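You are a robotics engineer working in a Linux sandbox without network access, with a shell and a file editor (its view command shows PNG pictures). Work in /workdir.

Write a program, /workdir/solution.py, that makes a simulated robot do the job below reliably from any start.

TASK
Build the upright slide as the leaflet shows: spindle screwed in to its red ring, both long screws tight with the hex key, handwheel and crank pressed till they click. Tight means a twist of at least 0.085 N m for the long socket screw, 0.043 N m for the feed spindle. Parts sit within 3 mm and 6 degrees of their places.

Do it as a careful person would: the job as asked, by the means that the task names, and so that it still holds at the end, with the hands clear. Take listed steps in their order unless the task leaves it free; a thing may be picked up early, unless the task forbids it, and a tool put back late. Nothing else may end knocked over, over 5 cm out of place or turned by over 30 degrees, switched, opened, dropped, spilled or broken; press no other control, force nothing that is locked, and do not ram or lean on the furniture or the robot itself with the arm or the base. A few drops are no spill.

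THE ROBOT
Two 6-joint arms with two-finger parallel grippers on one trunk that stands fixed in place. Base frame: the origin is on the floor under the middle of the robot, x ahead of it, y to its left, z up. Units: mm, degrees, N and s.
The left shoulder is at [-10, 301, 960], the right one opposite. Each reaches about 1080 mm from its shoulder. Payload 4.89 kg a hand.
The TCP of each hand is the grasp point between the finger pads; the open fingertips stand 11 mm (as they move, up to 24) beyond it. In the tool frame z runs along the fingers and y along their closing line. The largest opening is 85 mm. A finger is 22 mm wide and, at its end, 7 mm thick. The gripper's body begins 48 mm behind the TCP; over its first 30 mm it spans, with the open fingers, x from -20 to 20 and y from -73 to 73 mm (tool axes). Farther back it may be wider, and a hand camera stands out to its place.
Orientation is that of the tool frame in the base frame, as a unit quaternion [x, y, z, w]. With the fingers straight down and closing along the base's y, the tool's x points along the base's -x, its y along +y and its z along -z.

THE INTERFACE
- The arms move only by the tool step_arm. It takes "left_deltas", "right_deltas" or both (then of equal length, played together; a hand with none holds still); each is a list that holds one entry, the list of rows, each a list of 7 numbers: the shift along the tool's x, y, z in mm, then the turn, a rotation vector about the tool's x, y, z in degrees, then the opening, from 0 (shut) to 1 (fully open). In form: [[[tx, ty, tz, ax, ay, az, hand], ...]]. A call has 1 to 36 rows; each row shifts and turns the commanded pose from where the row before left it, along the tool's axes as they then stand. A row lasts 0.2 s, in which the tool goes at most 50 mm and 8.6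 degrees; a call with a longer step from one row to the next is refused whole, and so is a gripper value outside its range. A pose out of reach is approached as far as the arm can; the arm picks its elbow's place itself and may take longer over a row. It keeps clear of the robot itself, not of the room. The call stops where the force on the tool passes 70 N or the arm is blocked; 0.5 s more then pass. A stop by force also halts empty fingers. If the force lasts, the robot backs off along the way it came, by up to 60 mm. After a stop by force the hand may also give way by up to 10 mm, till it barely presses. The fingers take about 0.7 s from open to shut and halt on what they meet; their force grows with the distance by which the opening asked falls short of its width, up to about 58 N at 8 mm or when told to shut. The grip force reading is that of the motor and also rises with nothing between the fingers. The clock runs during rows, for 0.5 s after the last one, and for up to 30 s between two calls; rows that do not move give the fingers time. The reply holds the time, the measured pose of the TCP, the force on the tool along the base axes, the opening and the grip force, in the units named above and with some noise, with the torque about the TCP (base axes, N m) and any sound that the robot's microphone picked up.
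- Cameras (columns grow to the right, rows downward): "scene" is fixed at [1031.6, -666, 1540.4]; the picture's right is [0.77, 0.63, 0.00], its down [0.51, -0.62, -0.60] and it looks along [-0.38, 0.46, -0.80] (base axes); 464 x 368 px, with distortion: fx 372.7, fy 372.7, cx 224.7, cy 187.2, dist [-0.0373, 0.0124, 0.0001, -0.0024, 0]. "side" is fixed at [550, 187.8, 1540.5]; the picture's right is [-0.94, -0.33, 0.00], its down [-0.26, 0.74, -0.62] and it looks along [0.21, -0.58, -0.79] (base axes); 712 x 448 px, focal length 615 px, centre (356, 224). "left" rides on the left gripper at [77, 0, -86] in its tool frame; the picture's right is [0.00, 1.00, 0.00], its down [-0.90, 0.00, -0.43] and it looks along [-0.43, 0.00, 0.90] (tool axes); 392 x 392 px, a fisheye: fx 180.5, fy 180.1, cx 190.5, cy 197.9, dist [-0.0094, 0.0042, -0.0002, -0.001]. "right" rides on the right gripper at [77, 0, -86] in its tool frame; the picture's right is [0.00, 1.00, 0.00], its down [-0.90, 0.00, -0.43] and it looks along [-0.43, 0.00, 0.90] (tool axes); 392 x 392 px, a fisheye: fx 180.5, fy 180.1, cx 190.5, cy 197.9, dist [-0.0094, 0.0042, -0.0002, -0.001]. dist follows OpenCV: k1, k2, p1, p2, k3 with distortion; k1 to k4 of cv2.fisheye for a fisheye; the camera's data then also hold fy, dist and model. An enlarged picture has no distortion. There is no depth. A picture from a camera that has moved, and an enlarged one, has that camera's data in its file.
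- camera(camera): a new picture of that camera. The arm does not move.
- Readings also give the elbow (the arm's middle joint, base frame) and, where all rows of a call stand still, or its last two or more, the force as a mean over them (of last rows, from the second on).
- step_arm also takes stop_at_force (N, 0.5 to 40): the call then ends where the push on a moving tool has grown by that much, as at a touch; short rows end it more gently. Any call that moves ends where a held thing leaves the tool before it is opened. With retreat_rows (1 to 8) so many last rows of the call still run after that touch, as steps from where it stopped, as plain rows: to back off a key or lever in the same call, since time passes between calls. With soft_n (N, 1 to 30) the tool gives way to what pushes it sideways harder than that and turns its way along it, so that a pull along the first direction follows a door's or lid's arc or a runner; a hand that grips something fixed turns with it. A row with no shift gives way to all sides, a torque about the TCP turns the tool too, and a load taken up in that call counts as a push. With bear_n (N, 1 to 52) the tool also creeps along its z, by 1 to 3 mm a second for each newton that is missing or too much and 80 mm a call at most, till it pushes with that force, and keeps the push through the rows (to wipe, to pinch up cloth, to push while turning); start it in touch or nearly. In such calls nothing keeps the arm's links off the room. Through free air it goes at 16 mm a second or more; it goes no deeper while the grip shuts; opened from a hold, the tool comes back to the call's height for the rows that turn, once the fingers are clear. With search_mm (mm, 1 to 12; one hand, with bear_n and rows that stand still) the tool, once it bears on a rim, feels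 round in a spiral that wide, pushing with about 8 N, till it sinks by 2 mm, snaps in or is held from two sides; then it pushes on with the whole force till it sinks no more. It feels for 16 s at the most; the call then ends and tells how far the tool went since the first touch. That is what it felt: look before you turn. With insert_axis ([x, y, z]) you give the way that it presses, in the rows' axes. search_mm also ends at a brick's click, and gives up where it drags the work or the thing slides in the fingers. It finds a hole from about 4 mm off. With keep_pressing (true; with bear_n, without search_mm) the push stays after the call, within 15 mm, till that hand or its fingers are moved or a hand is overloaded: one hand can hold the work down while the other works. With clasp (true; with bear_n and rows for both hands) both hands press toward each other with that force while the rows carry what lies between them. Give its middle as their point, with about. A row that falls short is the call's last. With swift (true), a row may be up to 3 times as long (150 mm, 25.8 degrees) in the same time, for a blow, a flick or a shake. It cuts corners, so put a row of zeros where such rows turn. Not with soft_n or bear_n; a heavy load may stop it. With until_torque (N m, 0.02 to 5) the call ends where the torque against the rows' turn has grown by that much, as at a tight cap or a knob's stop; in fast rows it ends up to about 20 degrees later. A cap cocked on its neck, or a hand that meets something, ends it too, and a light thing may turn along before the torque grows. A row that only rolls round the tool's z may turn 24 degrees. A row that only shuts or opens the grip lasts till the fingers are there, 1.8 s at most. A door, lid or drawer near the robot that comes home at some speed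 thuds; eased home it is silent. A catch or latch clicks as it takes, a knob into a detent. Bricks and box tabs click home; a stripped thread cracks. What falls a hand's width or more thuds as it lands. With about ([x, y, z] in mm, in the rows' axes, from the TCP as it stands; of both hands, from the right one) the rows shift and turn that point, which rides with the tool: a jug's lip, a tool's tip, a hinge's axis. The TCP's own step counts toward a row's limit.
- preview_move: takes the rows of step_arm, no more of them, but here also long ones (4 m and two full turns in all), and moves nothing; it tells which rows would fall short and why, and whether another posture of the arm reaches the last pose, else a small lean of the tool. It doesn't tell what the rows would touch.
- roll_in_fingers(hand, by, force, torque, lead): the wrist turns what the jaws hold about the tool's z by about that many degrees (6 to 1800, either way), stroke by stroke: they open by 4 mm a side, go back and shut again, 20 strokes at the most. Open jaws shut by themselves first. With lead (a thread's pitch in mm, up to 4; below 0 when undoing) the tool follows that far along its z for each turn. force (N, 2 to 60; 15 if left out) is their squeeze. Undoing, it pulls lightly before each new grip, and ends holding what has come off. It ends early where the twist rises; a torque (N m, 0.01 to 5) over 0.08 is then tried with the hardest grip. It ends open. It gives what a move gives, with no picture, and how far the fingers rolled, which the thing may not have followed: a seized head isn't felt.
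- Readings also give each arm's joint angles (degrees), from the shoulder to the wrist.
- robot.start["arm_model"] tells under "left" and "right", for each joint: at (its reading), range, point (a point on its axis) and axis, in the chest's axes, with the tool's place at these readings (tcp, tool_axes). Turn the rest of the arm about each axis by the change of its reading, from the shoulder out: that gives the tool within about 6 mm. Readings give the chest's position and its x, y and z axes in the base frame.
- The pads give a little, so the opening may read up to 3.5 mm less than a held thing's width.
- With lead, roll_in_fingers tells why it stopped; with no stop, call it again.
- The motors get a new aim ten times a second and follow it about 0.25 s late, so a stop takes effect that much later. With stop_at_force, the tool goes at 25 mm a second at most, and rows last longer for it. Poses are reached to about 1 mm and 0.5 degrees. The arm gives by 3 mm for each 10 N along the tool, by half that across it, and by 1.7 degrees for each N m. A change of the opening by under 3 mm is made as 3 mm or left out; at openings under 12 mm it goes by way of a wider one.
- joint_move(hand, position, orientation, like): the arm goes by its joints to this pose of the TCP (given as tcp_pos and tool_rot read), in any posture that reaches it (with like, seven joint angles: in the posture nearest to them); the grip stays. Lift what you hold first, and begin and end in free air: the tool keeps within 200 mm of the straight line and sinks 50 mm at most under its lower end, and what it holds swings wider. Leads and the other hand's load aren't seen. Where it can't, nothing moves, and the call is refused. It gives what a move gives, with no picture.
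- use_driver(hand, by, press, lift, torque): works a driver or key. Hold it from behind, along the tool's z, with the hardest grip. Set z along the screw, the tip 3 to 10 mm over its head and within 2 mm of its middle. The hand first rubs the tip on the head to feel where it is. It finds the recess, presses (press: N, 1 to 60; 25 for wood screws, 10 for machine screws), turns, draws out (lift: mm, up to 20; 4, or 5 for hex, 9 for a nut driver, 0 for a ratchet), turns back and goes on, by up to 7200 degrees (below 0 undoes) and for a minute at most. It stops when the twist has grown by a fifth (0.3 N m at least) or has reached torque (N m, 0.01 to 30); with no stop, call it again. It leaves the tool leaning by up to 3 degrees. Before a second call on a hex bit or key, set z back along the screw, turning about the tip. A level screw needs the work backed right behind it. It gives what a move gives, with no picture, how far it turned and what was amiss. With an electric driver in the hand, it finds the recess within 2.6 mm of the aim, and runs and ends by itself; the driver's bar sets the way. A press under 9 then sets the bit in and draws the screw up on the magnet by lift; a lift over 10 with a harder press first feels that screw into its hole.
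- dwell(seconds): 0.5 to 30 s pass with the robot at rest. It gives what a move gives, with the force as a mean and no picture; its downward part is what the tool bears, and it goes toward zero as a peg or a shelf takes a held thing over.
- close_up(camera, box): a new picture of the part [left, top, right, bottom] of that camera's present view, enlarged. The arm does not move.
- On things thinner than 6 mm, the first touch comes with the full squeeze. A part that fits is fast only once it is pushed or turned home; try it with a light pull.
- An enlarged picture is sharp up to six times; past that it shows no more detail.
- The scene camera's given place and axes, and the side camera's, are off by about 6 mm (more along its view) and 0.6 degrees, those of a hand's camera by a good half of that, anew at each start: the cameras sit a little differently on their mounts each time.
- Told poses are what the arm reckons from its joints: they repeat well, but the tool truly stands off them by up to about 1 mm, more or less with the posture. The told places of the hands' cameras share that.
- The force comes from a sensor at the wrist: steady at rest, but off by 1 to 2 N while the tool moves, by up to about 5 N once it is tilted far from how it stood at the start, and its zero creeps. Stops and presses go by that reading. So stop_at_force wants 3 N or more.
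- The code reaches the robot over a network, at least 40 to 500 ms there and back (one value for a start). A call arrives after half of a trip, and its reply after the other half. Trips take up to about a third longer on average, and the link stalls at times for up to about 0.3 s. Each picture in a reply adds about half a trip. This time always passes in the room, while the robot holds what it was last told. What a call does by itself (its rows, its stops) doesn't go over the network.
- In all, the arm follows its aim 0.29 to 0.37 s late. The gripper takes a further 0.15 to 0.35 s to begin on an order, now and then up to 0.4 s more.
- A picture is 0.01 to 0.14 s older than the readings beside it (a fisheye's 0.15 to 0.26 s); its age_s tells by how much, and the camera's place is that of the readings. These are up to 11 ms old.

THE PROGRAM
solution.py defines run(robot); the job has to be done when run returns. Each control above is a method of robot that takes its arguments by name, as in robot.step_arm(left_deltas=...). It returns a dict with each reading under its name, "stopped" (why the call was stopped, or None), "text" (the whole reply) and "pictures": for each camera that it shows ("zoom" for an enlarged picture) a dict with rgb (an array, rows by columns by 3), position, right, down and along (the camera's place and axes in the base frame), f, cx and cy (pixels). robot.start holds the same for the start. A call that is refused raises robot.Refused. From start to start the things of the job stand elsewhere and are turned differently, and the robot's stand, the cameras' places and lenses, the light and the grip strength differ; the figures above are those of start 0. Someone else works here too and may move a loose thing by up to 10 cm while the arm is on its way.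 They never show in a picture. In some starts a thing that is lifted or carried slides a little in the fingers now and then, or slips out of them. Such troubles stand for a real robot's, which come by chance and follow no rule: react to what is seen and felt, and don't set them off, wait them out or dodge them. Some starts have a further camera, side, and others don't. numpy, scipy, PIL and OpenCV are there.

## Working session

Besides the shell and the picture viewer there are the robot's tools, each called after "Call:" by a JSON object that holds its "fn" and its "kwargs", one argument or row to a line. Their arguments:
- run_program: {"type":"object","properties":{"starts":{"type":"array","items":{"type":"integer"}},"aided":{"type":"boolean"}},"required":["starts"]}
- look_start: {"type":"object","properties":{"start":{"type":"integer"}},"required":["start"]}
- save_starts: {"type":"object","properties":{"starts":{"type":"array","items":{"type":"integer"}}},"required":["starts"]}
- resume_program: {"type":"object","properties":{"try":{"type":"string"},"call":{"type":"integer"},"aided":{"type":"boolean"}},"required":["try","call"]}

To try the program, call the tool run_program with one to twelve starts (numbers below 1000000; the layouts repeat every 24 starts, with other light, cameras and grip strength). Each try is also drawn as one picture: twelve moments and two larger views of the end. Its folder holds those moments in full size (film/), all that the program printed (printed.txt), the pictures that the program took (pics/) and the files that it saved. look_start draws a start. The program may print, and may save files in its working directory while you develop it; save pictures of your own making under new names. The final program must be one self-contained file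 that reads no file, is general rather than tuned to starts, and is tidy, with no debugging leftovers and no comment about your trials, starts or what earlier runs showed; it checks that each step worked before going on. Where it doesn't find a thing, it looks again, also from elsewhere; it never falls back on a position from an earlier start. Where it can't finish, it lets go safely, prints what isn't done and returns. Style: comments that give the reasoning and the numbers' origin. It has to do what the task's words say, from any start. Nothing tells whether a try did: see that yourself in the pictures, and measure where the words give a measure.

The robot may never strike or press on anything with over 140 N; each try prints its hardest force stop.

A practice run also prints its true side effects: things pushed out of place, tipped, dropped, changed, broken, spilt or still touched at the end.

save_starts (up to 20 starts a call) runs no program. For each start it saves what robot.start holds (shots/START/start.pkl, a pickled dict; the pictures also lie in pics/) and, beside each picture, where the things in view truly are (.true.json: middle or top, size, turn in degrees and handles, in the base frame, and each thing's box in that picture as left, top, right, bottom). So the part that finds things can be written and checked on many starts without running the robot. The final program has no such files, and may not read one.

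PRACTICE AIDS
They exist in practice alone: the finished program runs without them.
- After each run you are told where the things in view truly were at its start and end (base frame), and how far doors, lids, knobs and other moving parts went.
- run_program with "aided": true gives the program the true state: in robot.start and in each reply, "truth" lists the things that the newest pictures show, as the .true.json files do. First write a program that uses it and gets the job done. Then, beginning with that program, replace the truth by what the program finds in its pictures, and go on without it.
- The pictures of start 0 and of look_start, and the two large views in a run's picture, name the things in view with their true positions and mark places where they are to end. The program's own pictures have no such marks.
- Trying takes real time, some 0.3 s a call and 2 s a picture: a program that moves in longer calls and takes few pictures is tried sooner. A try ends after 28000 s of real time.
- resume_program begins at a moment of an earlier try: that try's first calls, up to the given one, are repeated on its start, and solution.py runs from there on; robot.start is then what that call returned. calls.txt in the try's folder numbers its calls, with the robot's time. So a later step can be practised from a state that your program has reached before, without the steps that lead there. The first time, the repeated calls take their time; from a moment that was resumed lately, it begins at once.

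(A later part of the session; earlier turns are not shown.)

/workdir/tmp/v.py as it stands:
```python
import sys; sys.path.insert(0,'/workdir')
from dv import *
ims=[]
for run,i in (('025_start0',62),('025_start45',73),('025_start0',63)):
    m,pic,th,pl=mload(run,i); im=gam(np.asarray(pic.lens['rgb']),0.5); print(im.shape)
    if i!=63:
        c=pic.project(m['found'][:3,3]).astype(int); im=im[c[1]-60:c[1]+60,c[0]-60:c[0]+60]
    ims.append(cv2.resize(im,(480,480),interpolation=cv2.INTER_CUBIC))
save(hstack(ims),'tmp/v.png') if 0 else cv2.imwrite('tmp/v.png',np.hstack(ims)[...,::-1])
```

```bash
cd /workdir && cat p4_hand.py
```

```text
# ------------------------------------------------------------------------------------- arms

# Link sizes, worked out from robot.start["arm_model"]: the wrist's offset from the plane of the
# arm, upper arm, forearm, the link between the wrist's bends, and from there to the TCP.
WRIST_OFFSET, UPPER_ARM, FOREARM, WRIST_LINK, TOOL_LENGTH = 134, 425, 392, 100, 242
LONGEST_SPAN = UPPER_ARM + FOREARM - 2.5
ROLL_LIMIT, ROLL_STOP = 168, 175  # of the last joint
FULL_OPENING = 85
NOMINAL_MOUNT = shift([76.6, 0, -85.5]) @ turn(Y, -25.45) @ turn(Z, 90)  # the camera in the tool
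# Hand yaw and lean, distance, and the view's tilt and bearing; yaws count from the arm's direction.
CALIBRATION_VIEWS = ((0, 0, 170, 0, 0), (0, 0, 260, 0, 0), (0, 0, 190, 22, 180), (0, 0, 190, 22, 90),
                     (0, -35, 170, 28, 0), (0, 15, 170, 35, 180), (100, 0, 170, 0, 0), (-100, 0, 170, 0, 0))
ROUTE_MARGIN = 14  # fast moves stray a few mm from their line
SLIDE = 8  # with that margin, enough for a part that slides as far as the pads let it
ARM_MARGIN = 12  # where the arm stops; in passing, half of it will do
CRUISING_HEIGHT = 50  # the table, the tallest loose part, is 42 high
NARROW_WAY = 0.3  # of the margin is all that a slow move needs; plans keep the rest in reserve
# A straight stretch of a way: its end, its spin, its least gap and the most by which that is too small.
Leg = namedtuple("Leg", "end spin gap lack")


def tip_reach(opening):
    """How far the fingertips stand beyond the TCP; they swing back as they open."""
    return np.interp(opening, [0, 12, 25, 42, 64, 85], [22.9, 23.2, 22.7, 21.2, 16.7, 9.7])


@functools.lru_cache(None)
def gripper(opening):
    """The hand's shape in the tool frame, as pictures of it show, and points on its surface."""
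    shape, inner, tip = Shape(), opening / 2, tip_reach(opening)
    # Each finger's outer flank runs from its tip over a knuckle to a knee beside the palm.
    knee, knee_y = -61 - 0.28 * opening, 62 + opening / 12
    flank = [knee, tip - 51, tip - 18, tip - 6], [knee_y, inner + 32, inner + 13, inner + 7]
    levels = [*(tip - np.array([0, 6, 14, 22, 30, 38, 46, 55, 64, 74])), -97]
    for side in (-1, 1):
        for bottom, top in zip(levels, levels[1:]):
            outer, half_x = np.interp([top, bottom], *flank).max(), 11 + 3 * (top < tip - 23)
            shape.solid((-half_x, half_x), (side * inner, side * outer), (top, bottom))
        shape.solid((-20, 20), (side * inner, side * (inner + 14)), (-70, tip - 37))  # inner link
    shape.solid((-20, 20), (-42, 42), (-104, -55))  # palm
    shape.solid((-39, 39), (-39, 39), (-170, -100), is_round=True)  # motor
    shape.solid((-55, -30), (-20, 20), (-122, -86))  # junction box
    # The camera and its bracket take up room, but can't block the camera's own view.
    camera = Shape().solid((62, 97), (-16, 16), (-118, -84)).solid((30, 62), (-16, 16), (-135, -110))
    points = np.vstack([shape.surface(7.5), camera.surface(9)])
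    # Points where two solids meet lie inside the whole.
    inside = np.all([shape.distance(points + 0.5 * way) < 0.1 for way in (X, -X, Y, -Y, Z, -Z)], 0)
    return shape, np.unique(points[~inside].round(1), axis=0)


def lean_and_yaw(pose):
    """A tool's pose as a lean (a rotation vector in radians) that follows a spin about the upright."""
    normal = np.cross(-Z, pose[:3, 2])
    lean = normal / (length(normal) + 1e-12) * np.arctan2(length(normal), -pose[2, 2])
    return lean, heading(-Rotation.from_rotvec(-lean).apply(pose[:3, 0]))


def between(start, end, spin=0.0, step=15.0, step_angle=5.0):
    """Poses from one to another, with lean and yaw changing evenly; the yaw by as near `spin` as may be."""
    (lean0, yaw0), (lean1, yaw1) = lean_and_yaw(start), lean_and_yaw(end)
    spin += wrapped(yaw1 - yaw0 - spin)
    way, angle = end[:3, 3] - start[:3, 3], abs(spin) + np.degrees(length(lean1 - lean0))
    count = int(max(length(way) / step, angle / step_angle)) + 1
    poses = []
    for share in np.arange(1, count + 1) / count:
        pose = tool_pose(start[:3, 3] + share * way, yaw0 + share * spin)
        pose[:3, :3] = cv2.Rodrigues(lean0 + share * (lean1 - lean0))[0] @ pose[:3, :3]
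        poses.append(pose)
    return poses


def least_gap(spots, obstacles, enough, radii=0.0):
    """The least gap, up to `enough`, from points or balls to the obstacles."""
    (things, lows, highs), reach = obstacles, np.max(radii) + enough
    near = np.flatnonzero(((spots.max(0) + reach > lows) & (spots.min(0) - reach < highs)).all(1))
    return min([enough, *[(things[i].distance(spots, reach) - radii).min() for i in near]])


class Hand:
    """One arm with its gripper and camera."""

    def __init__(self, robot, name, bench):
        self.robot, self.name, self.bench = robot, name, bench
        self.side = 1 if name == "left" else -1
        start = self.reply = robot.start
        self.shoulder = np.add(start["arm_model"][name]["point"][0], start["chest position"])
        self.lens = start["pictures"][name]
        self.mount = NOMINAL_MOUNT
        self.opening = FULL_OPENING  # as last asked for
        self.held, self.hold = None, None  # the part in the fingers and its pose in the tool frame
        self.held_width = None
        self.is_askew = False  # whether the held part sits in some way that can't be measured
        self.rough_hold = None  # as at the grasp; measuring starts from here, so errors don't add up
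        self.sounds = []
        self.other = None

    # Readings

    def reading(self, key):
        return self.reply[f"{self.name}_{key}"]

    @property
    def pose(self):
        pose = shift(self.reading("tcp_pos"))
        pose[:3, :3] = Rotation.from_quat(self.reading("tool_rot")).as_matrix()
        return pose

    @property
    def width(self):
        return self.reading("gripper_width")

    @property
    def wrist_roll(self):
        """The last joint's angle; it falls as the hand rolls about the tool's z."""
        return self.side * self.reading("joint angles")[-1]

    @property
    def leeway(self):
        """1 while a part is held: it never sits quite as planned, so the limits then give a little."""
        return int(self.held is not None)

    @property
    def slide(self):
        """How far the held part has been seen to slide since it was grasped."""
        return abs(self.hold - self.rough_hold)[2, 3]

    # Reach and room

    def posture(self, pose):
        """The last joint's angle and balls (x, y, z, radius) that cover the arm; None out of reach."""
        axis = pose[:3, 2]
        wrist = pose[:3, 3] - TOOL_LENGTH * axis - self.shoulder
        if length(wrist[:2]) < 2 * WRIST_OFFSET:
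            return None
        bearing = np.radians(heading(wrist)) + self.side * np.arcsin(WRIST_OFFSET / length(wrist[:2]))
        outward = np.array([np.cos(bearing), np.sin(bearing), 0])
        leftward = np.array([-outward[1], outward[0], 0])
        link = np.cross(axis, leftward)
        if length(link) < 0.5:  # the wrist would be near its singular posture
            return None
        link /= length(link)
        bend, inward = wrist - WRIST_LINK * link, -self.side * leftward
        span = np.hypot(bend @ outward, bend[2])
        roll = np.degrees(np.arctan2(-link @ pose[:3, 1], -link @ pose[:3, 0]))
        # A move may end a little past the limit, and there has to be a way back from there.
        roll_limit = min(max(abs(self.wrist_roll) + 2, ROLL_LIMIT + 3 * self.leeway), ROLL_STOP - 1)
        if not 200 < span < LONGEST_SPAN + 1.5 * self.leeway or abs(roll) > roll_limit:
            return None
        rise = np.arctan2(bend[2], bend @ outward) + np.arccos(
            (UPPER_ARM ** 2 + span ** 2 - FOREARM ** 2) / (2 * UPPER_ARM * span))
        elbow = UPPER_ARM * (np.cos(rise) * outward + np.sin(rise) * Z)
        hub = bend - WRIST_OFFSET * inward
        limbs = ((138 * inward, elbow + 138 * inward, 60, 9), (elbow + 150 * inward, elbow, 62, 4),
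                 (elbow, hub, 56, 14), (hub, bend, 44, 5),
                 (bend - 20 * link, wrist, 44, 4), (wrist - 20 * axis, wrist + 90 * axis, 42, 4))
        return roll, np.vstack([np.c_[np.linspace(a, b, count) + self.shoulder, np.full(count, radius)]
                                for a, b, radius, count in limbs])

    def obstacles(self, ignore=()):
        """All that this arm must not touch, the other arm included, each with its bounding box."""
        things = [thing for thing in self.bench.things if thing is not self.held and thing not in ignore]
        other, posture = Shape(), self.other.posture(self.other.pose)
        for *middle, radius in posture[1] if posture else ():
            other.solid(*[(value - radius, value + radius) for value in middle], is_round=True)
        things.append(Thing(Shape().solid((-100, 100), (-75, 75), (-170, 25)), self.other.pose))
        things += [Thing(other, np.eye(4))] * bool(posture)
        corners = np.array([thing.corners() for thing in things])
        return things, corners.min(1), corners.max(1)

    def arm_gap(self, pose, obstacles, enough=ARM_MARGIN):
        """The least gap, up to `enough`, from the arm's links to anything."""
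        posture = self.posture(pose)
        if posture is None:
            return -np.inf
        return least_gap(posture[1][:, :3], obstacles, enough, posture[1][:, 3])

    def clearance(self, pose, obstacles, opening=None, load=None, enough=ROUTE_MARGIN, margin=ARM_MARGIN):
        """The least gap, up to `enough`, from the hand and its load (tool frame points) to anything.

        Where the arm's links don't keep their margin, there is none at all.
        """
        if self.arm_gap(pose, obstacles, margin + 1) < margin:
            return -np.inf
        points = gripper(round(self.width if opening is None else opening))[1]
        if load is not None:
            points = np.vstack([points, load])
        return least_gap(carry(pose, points), obstacles, enough)

    def load(self):
        """Points on the held part, in the tool frame, as it is and as it would be after a slide."""
        if self.held is None:
            return None
        points = carry(self.hold, self.held.shape.surface(8))
        return np.vstack([points, points - SLIDE * self.pose[2, :3]])

    def raised(self, pose, height):
        """The pose at this height or above, drawn toward the shoulder if the arm's reach needs it."""
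        inward = (self.shoulder - pose[:3, 3]) * [1, 1, 0]
        for pull in range(0, 200, 8):
            corner = shift(max(0, height - pose[2, 3]) * Z + pull * inward / length(inward)) @ pose
            if self.posture(corner):
                break
        return corner

    def route(self, goal, start=None, share=1.0):
        """The legs of the lowest clear way, else of the widest that keeps a share of the margin; or None."""
        start, obstacles, load = self.pose if start is None else start, self.obstacles(), self.load()
        margin = np.clip(self.arm_gap(start, obstacles) - 2, -20, ARM_MARGIN / 2)
        ends = [(pose[:3, 3], max(self.clearance(pose, obstacles, load=load, margin=margin), -5))
                for pose in (start, goal)]
        if ends[1][1] < 1:
            return None

        def leg(begin, end, spin):
            poses, least, lack = between(begin, end, spin), np.inf, 0
            postures = [self.posture(pose) for pose in poses]
            if None in postures or abs(np.diff([roll for roll, _ in postures])).max(initial=0) > 40:
                return None
            for pose in poses:
                # Straight over the ends a narrow gap will do; it has to open up away from them.
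                funnels = [min(gap - 1, 2) + 0.4 * length((pose[:3, 3] - spot)[:2]) for spot, gap in ends]
                wanted = min(ROUTE_MARGIN - 1, *funnels)
                gap = self.clearance(pose, obstacles, load=load, margin=margin)
                if gap < wanted - (1 - share) * max(wanted - 2, 0):
                    return None
                least, lack = min(least, gap), max(lack, wanted - gap)
            return Leg(end, spin, least, lack)

        def over(pose, height):
            # Loose parts may have been moved, so all but short ways pass over the tallest of them.
            points = np.vstack([gripper(round(self.width))[1], *[load] * (load is not None)])
            lacking = self.bench.height + CRUISING_HEIGHT - carry(pose, points)[:, 2].min()
            is_far = length((goal - start)[:2, 3]) > 25
            return self.raised(pose, max(height, pose[2, 3] + lacking * is_far))

        def ways():
            heights = np.arange(min(start[2, 3], goal[2, 3], 1090), 1100, 25)
            yield from ([over(start, height), over(goal, height)] for height in heights)
            # Far out, the arm can rise only by drawing in, and may first have to swing clear.
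            for height, swing in itertools.product(heights[::-2], (8, -8)):
                aside = turn(Z, swing, self.shoulder) @ over(start, 0)
                yield [over(start, 0), aside, over(aside, height), over(goal, height)]
            # Last come ways round by a hub, which had better be over the bench.
            bearing = heading(start[:3, 3] + goal[:3, 3] - 2 * self.shoulder)
            for reach, height in itertools.product((760, 660, 560), (940, 1000, 1060)):
                hub = upright(self.shoulder, bearing) @ tool_pose([reach, 0, 110], 0)
                yield [over(start, height), hub, over(goal, height)]

        best, least_lack = None, np.inf
        for corners in ways():
            legs = []
            for begin, end in zip([start, *corners], [*corners, goal]):
                if not np.allclose(begin, end) and None not in legs:
                    spin = wrapped(lean_and_yaw(end)[1] - lean_and_yaw(begin)[1])
                    legs.append(leg(begin, end, spin) or leg(begin, end, spin - 360 * np.sign(spin)))
            lack = np.inf if None in legs else max((leg.lack for leg in legs), default=0)
            if lack < least_lack:
                best, least_lack = legs, lack
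            if lack == 0:
                break
        return best

    def detour(self, goal):
        """The legs of a way by some pose near by, for where there is no plain one; or None."""
        obstacles, load, widths = self.obstacles(), self.load(), np.linspace(0.1, 1, 60)[:, None, None]
        for way, twist in widths * np.random.default_rng(0).uniform(-1, 1, (60, 2, 3)):
            via = shift(100 * way) @ self.pose @ turn(twist, 25)
            is_clear = self.clearance(via, obstacles, load=load) > ROUTE_MARGIN / 2
            onward = is_clear and self.route(goal, via, NARROW_WAY)
            first = onward and self.route(via, share=NARROW_WAY)
            if first:
                return first + onward
        return None

    # Moving

    def call(self, control, **arguments):
        try:
            self.reply = getattr(self.robot, control)(**arguments)
        except self.robot.Refused as refusal:
            raise Setback(f"{control} was refused: {refusal}") from None
        self.sounds += [line for line in self.reply["text"].splitlines() if line.startswith("heard")]
        if self.held is not None:
            self.held.pose = self.pose @ self.hold
            if self.width < self.held_width / 2:
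                part, self.held = self.held, None
                raise Dropped(part)
            if abs(self.width - self.held_width) > 2.5 and not self.is_askew:
                self.is_askew = True
                raise Setback(f"the {self.held.name} has turned in the fingers")
        return self.reply["stopped"]

    def play(self, rows, **options):
        """Runs rows of six numbers; returns why they were stopped, if they were."""
        rows = [[*map(float, row), self.opening / FULL_OPENING] for row in rows]
        for first in range(0, len(rows), 36):
            stopped = self.call("step_arm", **{f"{self.name}_deltas": [rows[first:first + 36]]}, **options)
            if stopped:
                return stopped
        return None

    def follow(self, poses, rest=0, **options):
        """Rows are reckoned from where the tool is read to be, so no error adds up between moves."""
        poses = [self.pose, *poses]
        rows = [np.r_[(inverse(a) @ b)[:3, 3], rotation_between(a, b)] for a, b in zip(poses, poses[1:])]
        return self.play(rows + [np.zeros(6)] * rest, **options)

    def line(self, goal, step=40.0, spin=0.0, **options):
        return self.follow(between(self.pose, goal, spin, step, 8.3), **options)

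    def confirm(self, goal):
        """A move that ends at the limit of a joint does not count as stopped, so the pose has to tell."""
        if length((goal - self.pose)[:3, 3]) > 8 or length(rotation_between(self.pose, goal)) > 4:
            raise Unreachable("the arm has fallen short")

    def rise(self, distance, step=20.0, **options):
        """Straight up, as far as the arm reaches."""
        poses = list(filter(self.posture, between(self.pose, shift(distance * Z) @ self.pose, step=2)))
        if poses:
            self.line(poses[-1], step, **options)

    def back_off(self):
        """Draws the open fingers off what they held: back along them, or else straight up."""
        goal = self.pose @ shift(-28 * Z)
        if self.posture(goal):
            self.line(goal, step=10)
        else:
            self.rise(28, step=10)

    def lower(self, distance, force, step=3.0, **options):
        """Straight down until something pushes back; True if it did."""
        return bool(self.line(shift(-distance * Z) @ self.pose, step, stop_at_force=force, **options))

    def travel(self, goal):
        """Goes to a pose by a clear way, slowly where that is narrow, and comes to rest."""
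        legs = self.route(goal, share=NARROW_WAY)
        legs = self.detour(goal) if legs is None else legs
        if legs is None:
            raise Unreachable("no clear way for the arm")
        for leg in legs:
            # A part that slips out flies on at the hand's speed, so loads are carried at 0.1 m/s.
            step = 8 if leg.lack > 2 else 14 if leg.gap <= 9 else 20 if self.held else 40
            stopped = self.line(leg.end, step, leg.spin, rest=3 * (leg is legs[-1]))
            if stopped:
                raise Setback(f"a move was {stopped}")
            self.confirm(leg.end)

    def regroup(self):
        """Leaves a corner for a pose high over the mat."""
        if abs(self.wrist_roll) > ROLL_LIMIT:
            self.roll(self.wrist_roll - np.sign(self.wrist_roll) * (ROLL_LIMIT - 2))
        middle = self.bench.middle
        try:
            self.travel(self.raised(tool_pose(middle, heading(middle - self.shoulder)), middle[2] + 300))
        except Unreachable:
            # The hand is thought to be in touch with something, so it feels its way up and back.
            self.line(self.raised(self.pose, self.pose[2, 3] + HOVER), step=4, stop_at_force=8)

    def settle(self, goal, point=(0, 0, 0), within=0.35):
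        """Works off the joints' play until a point of the tool frame stands where the goal has it.

        Each try ends going down, so that going on downward does not shift the play again.
        Turning back takes the play along, about 0.6 mm, so small misses are made up only in part.
        """
        for tries in range(4):
            miss = carry(goal, point) - carry(self.pose, point)
            askew = length(rotation_between(self.pose, goal))
            if length(miss[:2]) < within and abs(miss[2]) < 1.5 and askew < 0.6:
                return
            share = 0.4 if tries and length(miss) < 1.2 else 1
            aim = goal if askew > 0.5 else shift(share * miss) @ self.pose
            above = [shift(height * Z) @ aim for height in (5, 2.5, 0)]
            if self.follow(between(self.pose, above[0]) + above, rest=1):
                raise Setback("the hand has met something")
            self.confirm(goal)

    def roll(self, degrees, rest=0, **options):
        """Turns the hand about its own axis, in the longest rows that are allowed for it."""
        count = int(abs(degrees) / 24) + 1
        return self.play([[0, 0, 0, 0, 0, degrees / count]] * count + [np.zeros(6)] * rest, **options)

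    def pause(self):
        self.play([np.zeros(6)] * 5)

    def set_fingers(self, opening):
        self.opening = opening
        self.play([np.zeros(6)] * 2)

    # Looking

    def snap(self, points):
        """An enlarged picture that takes in these points."""
        pixels = project(self.lens, self.pose @ self.mount, points)
        size = self.lens["rgb"].shape[0]
        # A sixth of the view is as sharp as it gets; boxes much over 160 px come back distorted.
        box = int(np.clip(np.ptp(pixels, axis=0).max(), size / 6 + 1, 160))
        left, top = np.clip((pixels.min(0) + pixels.max(0) - box) / 2, 0, size - box).astype(int).tolist()
        reply = self.robot.close_up(camera=self.name, box=[left, top, left + box, top + box])
        data = reply["pictures"]["zoom"]
        # The picture's axes have one more decimal than the tool's reading, so they give its turn.
        tool = moved_to(camera_pose(data) @ inverse(NOMINAL_MOUNT), self.pose[:3, 3])
        blockers = [Thing(gripper(max(0, round(self.width - 3)))[0], tool)] + [self.held] * bool(self.held)
        return Picture(data, tool @ self.mount, tool, blockers)

    def look(self, point, field, *arguments, **options):
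        """Goes to a view of a spot and takes an enlarged picture that is `field` wide there."""
        pose = self.view(point, field, *arguments, **options)
        if pose is None:
            raise Unreachable("no place from which to look")
        self.travel(pose)
        return self.snap(around(point, field))

    def view(self, point, field, distance=160.0, like=None, bearing=None, tilts=(0, 8, 16, 24, 32, 40)):
        """The tool's pose for seeing a spot from as nearly straight above as the arm allows, or None.

        From there a place doesn't depend on heights, and with the hand turned as it will be
        to work there (`like`), the errors of the arm and the camera's mount largely cancel.
        The view tilts toward the shoulder if it must, or toward `bearing` if that is given.
        """
        like = self.pose if like is None else like
        bearing = heading(self.shoulder - point) if bearing is None else bearing
        turns = [like] + [tool_pose(point, yaw, lean)
                          for lean in (0, -20, 20, -40, 40) for yaw in range(0, 360, 20)]
        options = []
        for tilt, extra, hand in itertools.product(tilts, (0, 30, 60, 100), turns):
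            ray = -(upright((0, 0, 0), bearing) @ turn(Y, tilt))[:3, 2]
            camera = hand[:3, :3] @ self.mount[:3]
            if ray @ camera[:, 2] > np.cos(np.radians(38)):
                cost = 6 * tilts.index(tilt) ** 1.3 + extra / 10 + length(rotation_between(like, hand)) / 12
                pose = moved_to(hand, point - (distance + extra) * ray - camera[:, 3])
                options.append((cost + 2 * (hand is not like), pose))
        spots = point + min(0.25 * field, 30) * np.array([0 * X, X, -X, Y, -Y])
        obstacles, load = self.obstacles(), self.load()

        def is_good(pose):
            own = [Thing(gripper(round(self.width))[0], pose)]
            own += [Thing(self.held.shape, pose @ self.hold)] if self.held else []
            return (self.posture(pose) and in_sight(spots, carry(pose, self.mount[:3, 3]), own).all()
                    and self.clearance(pose, obstacles, load=load) >= ROUTE_MARGIN - 2)

        good = filter(is_good, (pose for _, pose in sorted(options, key=lambda option: option[0])))
        return next((pose for pose in itertools.islice(good, 8) if self.route(pose) is not None), None)

    def measure_hold(self, is_at_seat=False):
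        """Measures how the held part sits in the fingers; False if the picture doesn't show it well."""
        part = self.held
        points = carry(part.pose, part.shape.surface(8))
        picture = self.snap(part.middle + 1.25 * (np.vstack([points, points - 6 * Z]) - part.middle))
        # At its seat, a rod's tip is hidden or may be taken for the rim of the hole.
        is_tip_seen = not (is_at_seat and part.shape.is_rod)
        part.pose = picture.tool @ (self.rough_hold if is_tip_seen else self.hold)
        found = match_held(picture, part, GRIPS[part.name][0].spot, is_tip_seen)
        if found.quality > 0.5:
            self.hold = inverse(picture.tool) @ found.pose
        part.pose = self.pose @ self.hold
        return found.quality > 0.5

    def sight(self, anchors):
        """Views of the two column tops from all sides, as (picture, which column, pixel).

        Turning the hand shows where the camera sits across it; leaning it shows how far along.
        """
        middle, sightings = anchors.mean(0), []
        outward = heading(middle - self.shoulder)
        for yaw, lean, distance, tilt, bearing in CALIBRATION_VIEWS:
            try:
                picture = self.look(middle, 80, distance, tool_pose(middle, outward + yaw, lean),
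                                    outward + bearing, (tilt,))
            except Unreachable:
                continue
            for i, anchor in enumerate(anchors):
                found = match(picture, Thing(COLUMN_TOP, shift(anchor)), flat_play(anchor, 12))
                if found.quality > 0.65:
                    sightings.append((picture, i, picture.project(found.pose[:3, 3])))
        if len(sightings) < 1.2 * len(CALIBRATION_VIEWS):
            raise Setback("too few views of the columns to calibrate the camera")
        return sightings

    def calibrate(self, sightings, anchors, height_error):
        """Finds the camera's true mount and returns the places of the sighted column tops."""
        def unpack(values):
            mount = NOMINAL_MOUNT @ shift(values[:3]) @ turn(values[3:6], 1)
            return mount, anchors + np.c_[values[7:].reshape(2, 2), [values[6]] * 2]

        def misses(values):
            mount, places = unpack(values)
            seen = [(project(picture.lens, picture.tool @ mount, places[i]) - pixel)
                    * length(places[i] - picture.eye) / picture.lens["f"] for picture, i, pixel in sightings]
            # A sighting is good to 0.2 mm; the mount is said to be off by some 4 mm and 0.4 degrees.
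            return np.r_[np.ravel(seen) / 0.2, values[:7] / [4, 4, 6, 0.4, 0.4, 0.4, height_error]]

        solution = least_squares(misses, np.zeros(11), loss="soft_l1")
        if np.median(abs(solution.fun)) > 1.5:
            raise Setback("the views of the columns disagree")
        self.mount, places = unpack(solution.x)
        return places

    def touch(self, point):
        """Rests the shut fingertips on a point; returns how much higher than that they stopped."""
        self.set_fingers(0)
        poses = [tool_pose(point + (tip_reach(0) + 12) * Z, yaw) for yaw in range(0, 360, 30)]
        obstacles = self.obstacles()
        pose = max(poses, key=lambda pose: self.clearance(pose, obstacles, enough=8)
                   - length(rotation_between(self.pose, pose)) / 100)
        self.travel(pose)
        self.settle(pose, within=0.5)
        if not self.lower(19, force=5, step=1.2):
            self.rise(19)
            raise Setback("nothing is felt where a part should be")
        return self.pose[2, 3] - tip_reach(0) - point[2]

    def draw_in(self):
        """Pulls the hand a stretch toward its shoulder, which is safe before the room is known."""
        inward = (self.shoulder - self.pose[:3, 3]) * [1, 1, 0]
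        if length(inward) > 450:
            self.line(shift(90 * inward / length(inward) + 20 * Z) @ self.pose, rest=3)

    def park(self):
        """Folds the arm in, as far out of the other's way as the room allows."""
        for bearing in range(15, -75, -15):
            pose = turn(Z, self.side * bearing, self.shoulder) @ tool_pose(self.shoulder + [390, 0, 130], 0)
            if self.clearance(pose, self.obstacles(), enough=50) >= 50 and self.route(pose) is not None:
                return self.travel(pose)
```

```bash
cd /workdir && sed -n 150,200p runs/056_start269/log.txt | cut -c1-240
```

```text
[ 409.0|215]     step_arm {'stop_at_force': 8, 'soft_n': 3} [795.2, -252.4, 896.5] F [-0.2, 0.6, -1.5] T [0.04, -0.07, 0.01] w 9.9 stopped in row 6 (right hand): the force on the tool changed by as muc
[ 409.0|216]   match36 seat spindle q0.82 [0.02] [ 794.4  -252.26  812.83] 
[ 409.0|216] measure_hold (True, '[ 2.29  0.51 83.64] z[-0.02 -0.   -1.  ] yaw 20') cpu 0.2
[ 411.3|217]   settle [0.66 1.34 2.  ] 0.21 [-0.17  0.04  0.7 ] 0.23
[ 413.0|218]     step_arm {'stop_at_force': 8, 'soft_n': 3} [796.3, -251.1, 896.3] F [0.1, -0.8, -1.6] T [0.1, -0.05, 0.01] w 9.9 stopped in row 6 (right hand): the force on the tool changed by as muc
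[ 413.0|219]   match37 seat spindle q0.82 [0.01] [ 795.47 -251.05  812.62] 
[ 413.0|219] measure_hold (True, '[ 2.29  0.51 83.65] z[-0.02 -0.   -1.  ] yaw 20') cpu 0.2
[ 419.0|222]   settle [-1.64 -0.65  2.  ] 0.21 [-0.44 -0.25  0.  ] 0.21 [-0.34  0.45 -0.1 ] 0.21 [-0.04 -0.05  0.1 ] 0.21
[ 420.6|223]     step_arm {'stop_at_force': 8, 'soft_n': 3} [794.8, -251.9, 896.1] F [-0.6, -0.1, -1.6] T [0.03, -0.17, 0.01] w 9.9 stopped in row 5 (right hand): the force on the tool changed by as muc
[ 420.6|224]   match38 seat spindle q0.82 [0.01] [ 793.97 -251.83  812.41] 
[ 420.6|224] measure_hold (True, '[ 2.29  0.51 83.66] z[-0.02 -0.   -1.  ] yaw 20') cpu 0.2
[ 428.4|228]   settle [ 1.06 -0.54  2.  ] 0.21 [ 0.23 -0.34 -0.2 ] 0.23 [-0.37 -0.31  0.3 ] 0.22 [-0.27 -0.24  0.2 ] 0.23 [-0.37 -0.24 -0.3 ] 0.23
[ 430.3|229]     step_arm {'stop_at_force': 8, 'soft_n': 3} [796.2, -252.2, 896.3] F [-1.1, 0.4, -1.7] T [-0.01, -0.15, 0.01] w 9.9 stopped in row 7 (right hand): the force on the tool changed by as muc
[ 430.3|230]   match39 seat spindle q0.81 [-0.03] [ 795.38 -252.08  812.65] 
[ 430.3|230] measure_hold (True, '[ 2.29  0.51 83.62] z[-0.02 -0.   -1.  ] yaw 20') cpu 0.2
[ 435.8|232] lower_onto RAISED the spindle does not go home
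[ 435.8|232] ##   setback: the spindle does not go home
[ 440.1|234] look tilt 0 dist 250 f 401 cpu 0.3
[ 440.1|234]   match40 find_again foot q0.81 [-5.56  6.62  4.03] [ 800.13 -247.68  740.88] 
[ 440.1|234]   match41 find_again foot q0.81 [-5.66  6.64  4.1 ] [ 800.15 -247.62  740.88] 
[ 443.1|235]   confirm 17.8 mm 1.6 deg
[ 443.1|235] look RAISED the arm has fallen short
[ 443.1|235] ##   setback: the arm has fallen short
[ 444.1|236]   confirm 5.1 mm 0.3 deg
[ 447.8|237]   confirm 13.2 mm 1.6 deg
[ 450.0|238]     step_arm {'stop_at_force': 8} [783.1, -354.6, 1053.4] F [-0.3, -0.2, -1.9] T [0.04, -0.06, -0.03] w 9.5 
[ 456.4|241] look tilt 0 dist 200 f 812 cpu 0.3
[ 456.4|241]   match42 aim face q1.00 [-0.04 -0.73] [ 775.29 -139.73  776.88] 
[ 456.4|242]   match43 hold spindle q0.69 [-0.3  -0.    1.73  0.31  0.02] [807.68 -66.5  799.15] 
[ 456.4|242] measure_hold (True, '[ 3.36  0.36 85.31] z[-0.03 -0.01 -1.  ] yaw 20') cpu 0.6
[ 463.7|246]   match44 seat spindle q0.61 [0.01] [ 776.17 -139.43  794.42] 
[ 463.7|246] measure_hold (True, '[ 3.36  0.36 85.32] z[-0.03 -0.01 -1.  ] yaw 20') cpu 0.2
[ 466.0|247]   settle [ -0.93  -0.25 -14.54] 0.35 [ 0.07 -0.15  0.06] 0.35
[ 469.3|248]     step_arm {'stop_at_force': 8, 'soft_n': 3} [775.3, -139.4, 850.8] F [-0.7, -0.7, -0.1] T [0.09, -0.11, 0.01] w 9.5 stopped in row 14 (right hand): the force on the tool changed by as mu
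[ 469.3|249]   match45 seat spindle q0.63 [0.01] [ 775.08 -139.7   765.4 ] 
[ 469.3|249] measure_hold (True, '[ 3.36  0.36 85.33] z[-0.03 -0.01 -1.  ] yaw 20') cpu 0.2
[ 477.1|253]   settle [ 0.97 -0.05  2.  ] 0.35 [-0.33 -0.15  0.8 ] 0.35 [-0.13 -0.35 -0.1 ] 0.35 [0.37 0.35 0.1 ] 0.35 [-0.23 -0.15 -0.1 ] 0.35
[ 478.8|254]     step_arm {'stop_at_force': 8, 'soft_n': 3} [776.8, -139.3, 850.9] F [0.0, -1.1, 0.9] T [0.11, 0.0, 0.01] w 9.5 stopped in row 6 (right hand): the force on the tool changed by as muc
[ 478.8|255]   match46 seat spindle q0.63 [0.02] [ 776.59 -139.61  765.5 ] 
[ 478.8|255] measure_hold (True, '[ 3.36  0.36 85.34] z[-0.03 -0.01 -1.  ] yaw 20') cpu 0.2
[ 486.6|259]   settle [-1.73  0.54  2.  ] 0.35 [ 0.07 -0.46 -0.1 ] 0.35 [ 0.17 -0.46  0.3 ] 0.35 [0.07 1.04 0.  ] 0.35 [-0.23 -0.06  0.3 ] 0.35
[ 488.4|260]     step_arm {'stop_at_force': 8, 'soft_n': 3} [775.7, -138.6, 850.6] F [0.3, -0.4, -0.2] T [0.07, 0.0, 0.01] w 9.5 stopped in row 6 (right hand): the force on the tool changed by as muc
[ 488.4|261]   match47 seat spindle q0.62 [0.] [ 775.51 -138.87  765.19] 
[ 488.4|261] measure_hold (True, '[ 3.36  0.36 85.35] z[-0.03 -0.01 -1.  ] yaw 20') cpu 0.2
[ 490.7|262]   settle [-0.63 -1.54  2.  ] 0.35 [-0.13  0.06  0.2 ] 0.35
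[ 492.4|263]     step_arm {'stop_at_force': 8, 'soft_n': 3} [775.3, -140.3, 850.6] F [-0.1, 0.0, -0.2] T [-0.01, -0.03, 0.01] w 9.5 stopped in row 6 (right hand): the force on the tool changed by as muc
[ 492.4|264]   match48 seat spindle q0.62 [0.01] [ 775.05 -140.6   765.17] 
[ 492.4|264] measure_hold (True, '[ 3.36  0.36 85.36] z[-0.03 -0.01 -1.  ] yaw 20') cpu 0.2
[ 494.6|265]   settle [0.57 1.54 2.  ] 0.35 [-0.03 -0.26  0.2 ] 0.35
[ 496.4|266]     step_arm {'stop_at_force': 8, 'soft_n': 3} [775.8, -138.4, 850.8] F [-0.6, -0.2, -0.1] T [-0.02, -0.03, 0.01] w 9.5 stopped in row 6 (right hand): the force on the tool changed by as muc
[ 496.4|267]   match49 seat spindle q0.62 [0.01] [ 775.58 -138.68  765.37] 
```

```bash
cd /workdir && cat p2_vision.py && cat v.py && ls runs/056_start269 | head -100 | tr '\n' ' '
```

```text
# ----------------------------------------------------------------------------------- vision

def camera_pose(data):
    pose = np.eye(4)
    pose[:3] = np.array([data["right"], data["down"], data["along"], data["position"]], float).T
    return pose


def project(lens, pose, points):
    """Pixels of points, for a camera with these lens data at this pose."""
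    local = carry(inverse(pose), points)
    off_axis = length(local[..., :2]) + 1e-9
    if lens.get("model") == "fisheye":
        radius = np.arctan2(off_axis, local[..., 2])
    else:
        radius = np.minimum(off_axis / np.maximum(local[..., 2], 1e-6), 20)
    k1, k2 = lens.get("dist", (0, 0))[:2]
    scale = radius * (1 + k1 * radius ** 2 + k2 * radius ** 4) / off_axis
    focal = np.array([lens["f"], lens.get("fy", lens["f"])])
    return local[..., :2] * scale[..., None] * focal + [lens["cx"], lens["cy"]]


def sample(image, pixels):
    """The image at an array of pixels; zero outside it."""
    flat = pixels.reshape(-1, 2).astype(np.float32)
    rows = np.resize(flat, (-(-len(flat) // 1024), 1024, 2))  # OpenCV limits a map's sides
    values = cv2.remap(image, rows, None, cv2.INTER_LINEAR)
    return values.reshape(-1, *image.shape[2:])[:len(flat)].reshape(pixels.shape[:-1] + image.shape[2:])


def smooth(image, sigma):
    return cv2.GaussianBlur(image, (0, 0), sigma)


def edge_map(tone, blur):
    """Edge direction as a doubled angle, about 1 long on any clear edge, light or dark.

    Doubling makes an edge count the same whichever side is brighter, as shiny parts need.
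    """
    soft = smooth(tone, blur)
    dx, dy = (cv2.Sobel(soft, cv2.CV_32F, *order, scale=1 / 8) for order in ((1, 0), (0, 1)))
    energy = (dx * dx + dy * dy).sum(-1)
    grain = 3 * np.median(energy) + (0.012 / blur) ** 2
    doubled = np.dstack([(dx * dx - dy * dy).sum(-1), 2 * (dx * dy).sum(-1)])
    return doubled / (0.5 * energy + smooth(energy, 1.5 * blur) + grain)[..., None]


class Picture:
    """A picture with its camera's pose and the things that may block the view."""

    def __init__(self, data, pose=None, tool=None, blockers=()):
        self.lens, self.tool, self.blockers = data, tool, list(blockers)
        self.pose = camera_pose(data) if pose is None else pose
        # On a log scale, black parts show their edges as well as bright ones do.
        self.tone = np.log(np.asarray(data["rgb"], np.float32) + 8)
        self.edge_maps = {}

    @property
    def eye(self):
        return self.pose[:3, 3]

    def project(self, points):
        return project(self.lens, self.pose, points)

    def behind(self, things):
        """The same picture with more things that may block the view."""
        picture = copy.copy(self)
        picture.blockers = self.blockers + list(things)
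        return picture

    def ray(self, pixels):
        """The directions of pixels of an enlarged picture."""
        across = (pixels - [self.lens["cx"], self.lens["cy"]]) / self.lens["f"]
        return across @ self.pose[:3, :2].T + self.pose[:3, 2]

    def holds(self, pixels, margin=3):
        return ((pixels > margin) & (pixels < np.array(self.tone.shape[1::-1]) - 1 - margin)).all(-1)

    def colours(self):
        """Log ratios green/red and green/blue and log brightness, all relative to the green mat.

        Set against the mat, they depend neither on the light nor on the camera's colour cast.
        """
        colours = smooth(self.tone, 0.8) @ np.float32([[-1, 0, 0], [1, 1, 1], [0, -1, 0]])
        mat = (colours[..., 0] > 0.27) & (colours[..., 1] > 0.04)
        return colours - (np.median(colours[mat], 0) if mat.any() else np.float32([0.4, 0.2, 4.3]))

    def unblocked(self):
        """1 where an enlarged picture shows the room and 0 where it shows the hand and its load."""
        size = np.array(self.tone.shape[1::-1])
        pixels = (np.stack(np.meshgrid(range(50), range(50)), -1) + 0.5) * size / 50
        points = self.eye + self.ray(pixels)[..., None, :] * np.arange(40, 240, 6)[:, None]
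        hidden = np.zeros((50, 50), bool)
        for thing in self.blockers:
            hidden |= (thing.distance(points, within=4) < 3).any(-1)
        return cv2.resize(np.float32(~hidden), size)

    def likeness(self, colour, points):
        """How nearly each point shows this colour, from 0 to 1; 0 where it can't be seen."""
        mean, spread = np.float32(colour)
        image = np.exp(-(((self.colours - mean) / spread) ** 2).sum(-1) / 2)
        return sample(np.minimum(1.5 * image, 1) * self.unblocked, self.project(points))

    def edge_strength(self, pixels, normals, blur):
        """How well the picture shows an edge with this normal at each pixel, up to about 1."""
        if blur not in self.edge_maps:
            self.edge_maps[blur] = edge_map(self.tone, blur)
        nx, ny = normals[..., 0], normals[..., 1]
        doubled = sample(self.edge_maps[blur], pixels)
        return doubled[..., 0] * (nx * nx - ny * ny) + doubled[..., 1] * 2 * nx * ny


# One way in which a thing may be off: a shift along the axis or, with a pivot, a turn about it.
Play = namedtuple("Play", "axis span pivot", defaults=[None])
Match = namedtuple("Match", "pose quality amounts")


def displaced(pose, plays, amounts):
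    for play, amount in zip(plays, amounts):
        step = shift(play.axis * amount) if play.pivot is None else turn(play.axis, amount, play.pivot)
        pose = step @ pose
    return pose


def flat_play(middle, reach, yaw=0.0):
    """The plays of a thing that rests on a level face; turns come first, so the pivot holds."""
    return [Play(Z, yaw, np.array(middle))] * (yaw > 0) + [Play(X, reach), Play(Y, reach)]


class Outline:
    """The edges of a thing that a picture should show, and how they move with its plays."""

    def __init__(self, picture, itself, plays, amounts):
        self.picture, self.start, self.plays = picture, itself.pose, plays
        shape, here = itself.shape, displaced(itself.pose, plays, amounts)
        spacing = length(shape.high - shape.low) / 90
        points, tangents = shape.edges(carry(inverse(here), picture.eye), spacing)
        world = carry(here, points)
        rays = world - picture.eye
        end_on = length(np.cross(tangents @ here[:3, :3].T, rays)) < 0.2 * length(rays)
        keep = picture.holds(picture.project(world)) & ~end_on
        if keep.any():
            others = [thing for thing in picture.blockers if thing is not itself]
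            keep[keep] = in_sight(world[keep], picture.eye, [Thing(shape, here), *others])
        self.points, self.tangents = points[keep], tangents[keep]

    def at(self, amounts):
        """Pixels, their normals, and the pixels' motion per unit of each play."""
        def pixels(points, change=0):
            return self.picture.project(carry(displaced(self.start, self.plays, amounts + change), points))
        base = pixels(self.points)
        along = pixels(self.points + 0.1 * self.tangents) - base
        normals = along[:, ::-1] * [1, -1] / (length(along)[:, None] + 1e-9)
        motion = [(pixels(self.points, 0.1 * unit) - base) / 0.1 for unit in np.eye(len(amounts))]
        return base, normals, np.stack(motion, -1)


def match(picture, thing, plays):
    """Moves a thing within its plays until its edges lie on the picture's.

    A grid search on blurred edges proposes places, least squares refines each, and the one with
    the greatest share of its edges in the picture wins: that share is the quality.
    """
    spans, nothing = np.array([play.span for play in plays], float), np.zeros(len(plays))
    outline = Outline(picture, thing, plays, nothing)
    if len(outline.points) < 20:
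        return Match(thing.pose, 0.0, nothing)
    pixels, normals, motion = outline.at(nothing)
    reach = spans * np.sqrt((motion ** 2).sum(1).mean(0))
    for blur in (1.5, 2.2, 3.3, 5, 7.5):
        counts = 2 * np.round(reach / (1.3 * blur)).astype(int) + 1
        if counts.prod() < 12000:
            break
    axes = [np.linspace(-span, span, n) if n > 1 else [0.0] for span, n in zip(spans, counts)]
    grid = np.stack(np.meshgrid(*axes, indexing="ij"), -1)
    few = np.random.default_rng(0).permutation(len(pixels))[:160]
    trial = pixels[few] + np.tensordot(grid, motion[few], ([-1], [-1]))
    score = picture.edge_strength(trial, normals[few], blur).mean(-1)
    peaks = score == ndimage.maximum_filter(score, 3)
    results = []
    for amounts in grid[peaks][np.argsort(-score[peaks])[:4]]:
        outline = Outline(picture, thing, plays, amounts)
        if len(outline.points) >= 20:
            results.append(refine(outline, amounts, spans, blur))
    return max(results, key=lambda result: result.quality, default=Match(thing.pose, 0.0, nothing))


def refine(outline, amounts, spans, first_blur):
    """Pulls each edge point toward the nearest strong edge across it, at ever finer blur."""
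    picture = outline.picture
    for blur in [blur for blur in (7.5, 5, 3.3, 2.2, 1.5, 1, 1) if blur <= first_blur]:
        offsets = np.linspace(-2.5, 2.5, 21) * blur
        for _ in range(2):
            pixels, normals, motion = outline.at(amounts)
            across = pixels[:, None] + normals[:, None] * offsets[:, None]
            strength = picture.edge_strength(across, normals[:, None], blur)
            best = (strength * np.exp(-(offsets / blur) ** 2 / 18)).argmax(1)
            miss, height = offsets[best], np.clip(strength.max(1), 0, 1)
            slope, change = np.einsum("ni,nik->nk", normals, motion), np.zeros(len(amounts))
            for _ in range(4):
                weight = height ** 2 / (1 + ((miss - slope @ change) / (0.7 * blur)) ** 2)
                # Errors of the model are shared by its points, so they count as 20 measurements.
                weight *= 20 / len(weight) / blur ** 2
                prior = np.diag((2 / spans) ** 2)
                change = np.linalg.solve(slope.T * weight @ slope + prior,
                                         slope.T * weight @ miss - prior @ amounts)
            amounts = amounts + change
    pixels, normals, _ = outline.at(amounts)
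    near = pixels[:, None] + normals[:, None] * np.array([-0.8, 0, 0.8])[:, None]
    quality = np.clip(picture.edge_strength(near, normals[:, None], 1).max(1) / 0.5, 0, 1).mean()
    return Match(displaced(outline.start, outline.plays, amounts), float(quality), amounts)


def edge_fit(picture, thing):
    """The mean strength of the picture's edges along a thing's, as it stands."""
    outline = Outline(picture, thing, [Play(X, 1)], np.zeros(1))
    if len(outline.points) == 0:
        return 0.0
    pixels, normals, _ = outline.at(np.zeros(1))
    return picture.edge_strength(pixels, normals, 1.5).mean()


def footprints(evidence, grid, shape, rest, yaws, count):
    """The poses at which a shape's footprint is best filled with evidence and set off from its
    surroundings, each with a score of up to 1.

    `evidence` runs from -1 to 1 over a regular `grid` of points, whose columns follow the base's
    x and whose rows its y.  `rest` sets the shape down on z = 0, about the origin.
    """
    cell = grid[0, 1, 0] - grid[0, 0, 0]
    thing = Thing(shape, rest)
    half = int(length(thing.corners()[:, :2]).max() / cell) + 4
    steps = np.arange(-half, half + 1) * cell
    heights = np.linspace(0, thing.corners()[:, 2].max(), 7)
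    gap = thing.distance(np.stack(np.meshgrid(steps, steps, heights), -1), 4 * cell).min(-1)
    inside, around = gap < 0, (gap > cell / 2) & (gap < 3.5 * cell)
    template = np.float32(inside / inside.sum() - around / around.sum()) / 2
    scores = []
    for yaw in yaws:
        turned = cv2.warpAffine(template, cv2.getRotationMatrix2D((half, half), -yaw, 1), template.shape)
        scores.append(cv2.filter2D(np.float32(evidence), -1, turned, borderType=cv2.BORDER_CONSTANT))
    best, which = np.max(scores, 0), np.argmax(scores, 0)
    peaks = np.argwhere(best == ndimage.maximum_filter(best, half))
    peaks = sorted(map(tuple, peaks), key=lambda peak: -best[peak])[:count]
    return [(best[peak], upright(grid[peak], yaws[which[peak]]) @ rest) for peak in peaks]


def level_grid(middle, reach, cell):
    steps = np.arange(-reach, reach, cell)
    return np.stack(np.meshgrid(steps, steps, [0.0]), -1)[:, :, 0] + middle
"""v.py RUN id id ... : overlays of found poses, enlarged"""
from dv import *
run=sys.argv[1]; ims=[]
for i in map(int,sys.argv[2:]):
    m,pic,th,pl=mload(run,i); th.pose=m['found']; ims.append(overlay(pic,th,scale=1.0,text=f"{i} {m['who']}"))
    if len(sys.argv)<6: ims.append(gam(np.asarray(pic.lens['rgb']),0.7))
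save(tile(ims,4 if len(ims)!=6 else 3),'tmp/v.png')
calls.txt film film.png log.txt m001.jpg m001.pkl m002.jpg m002.pkl m003.jpg m003.pkl m004.jpg m004.pkl m005.jpg m005.pkl m006.jpg m006.pkl m007.jpg m007.pkl m008.jpg m008.pkl m009.jpg m009.pkl m010.jpg m010.pkl m011.jpg m011.pkl m012.jpg m012.pkl m013.jpg m013.pkl m014.jpg m014.pkl m015.jpg m015.pkl m016.jpg m016.pkl m017.jpg m017.pkl m018.jpg m018.pkl m019.jpg m019.pkl m020.jpg m020.pkl m021.jpg m021.pkl m022.jpg m022.pkl m023.jpg m023.pkl m024.jpg m024.pkl m025.jpg m025.pkl m026.jpg m026.pkl m027.jpg m027.pkl m028.jpg m028.pkl m029.jpg m029.pkl m030.jpg m030.pkl m031.jpg m031.pkl m032.jpg m032.pkl m033.jpg m033.pkl m034.jpg m034.pkl m035.jpg m035.pkl m036.jpg m036.pkl m037.jpg m037.pkl m038.jpg m038.pkl m039.jpg m039.pkl m040.jpg m040.pkl m041.jpg m041.pkl m042.jpg m042.pkl m043.jpg m043.pkl m044.jpg m044.pkl m045.jpg m045.pkl m046.jpg m046.pkl m047.jpg m047.pkl m048.jpg m048.pkl 
```

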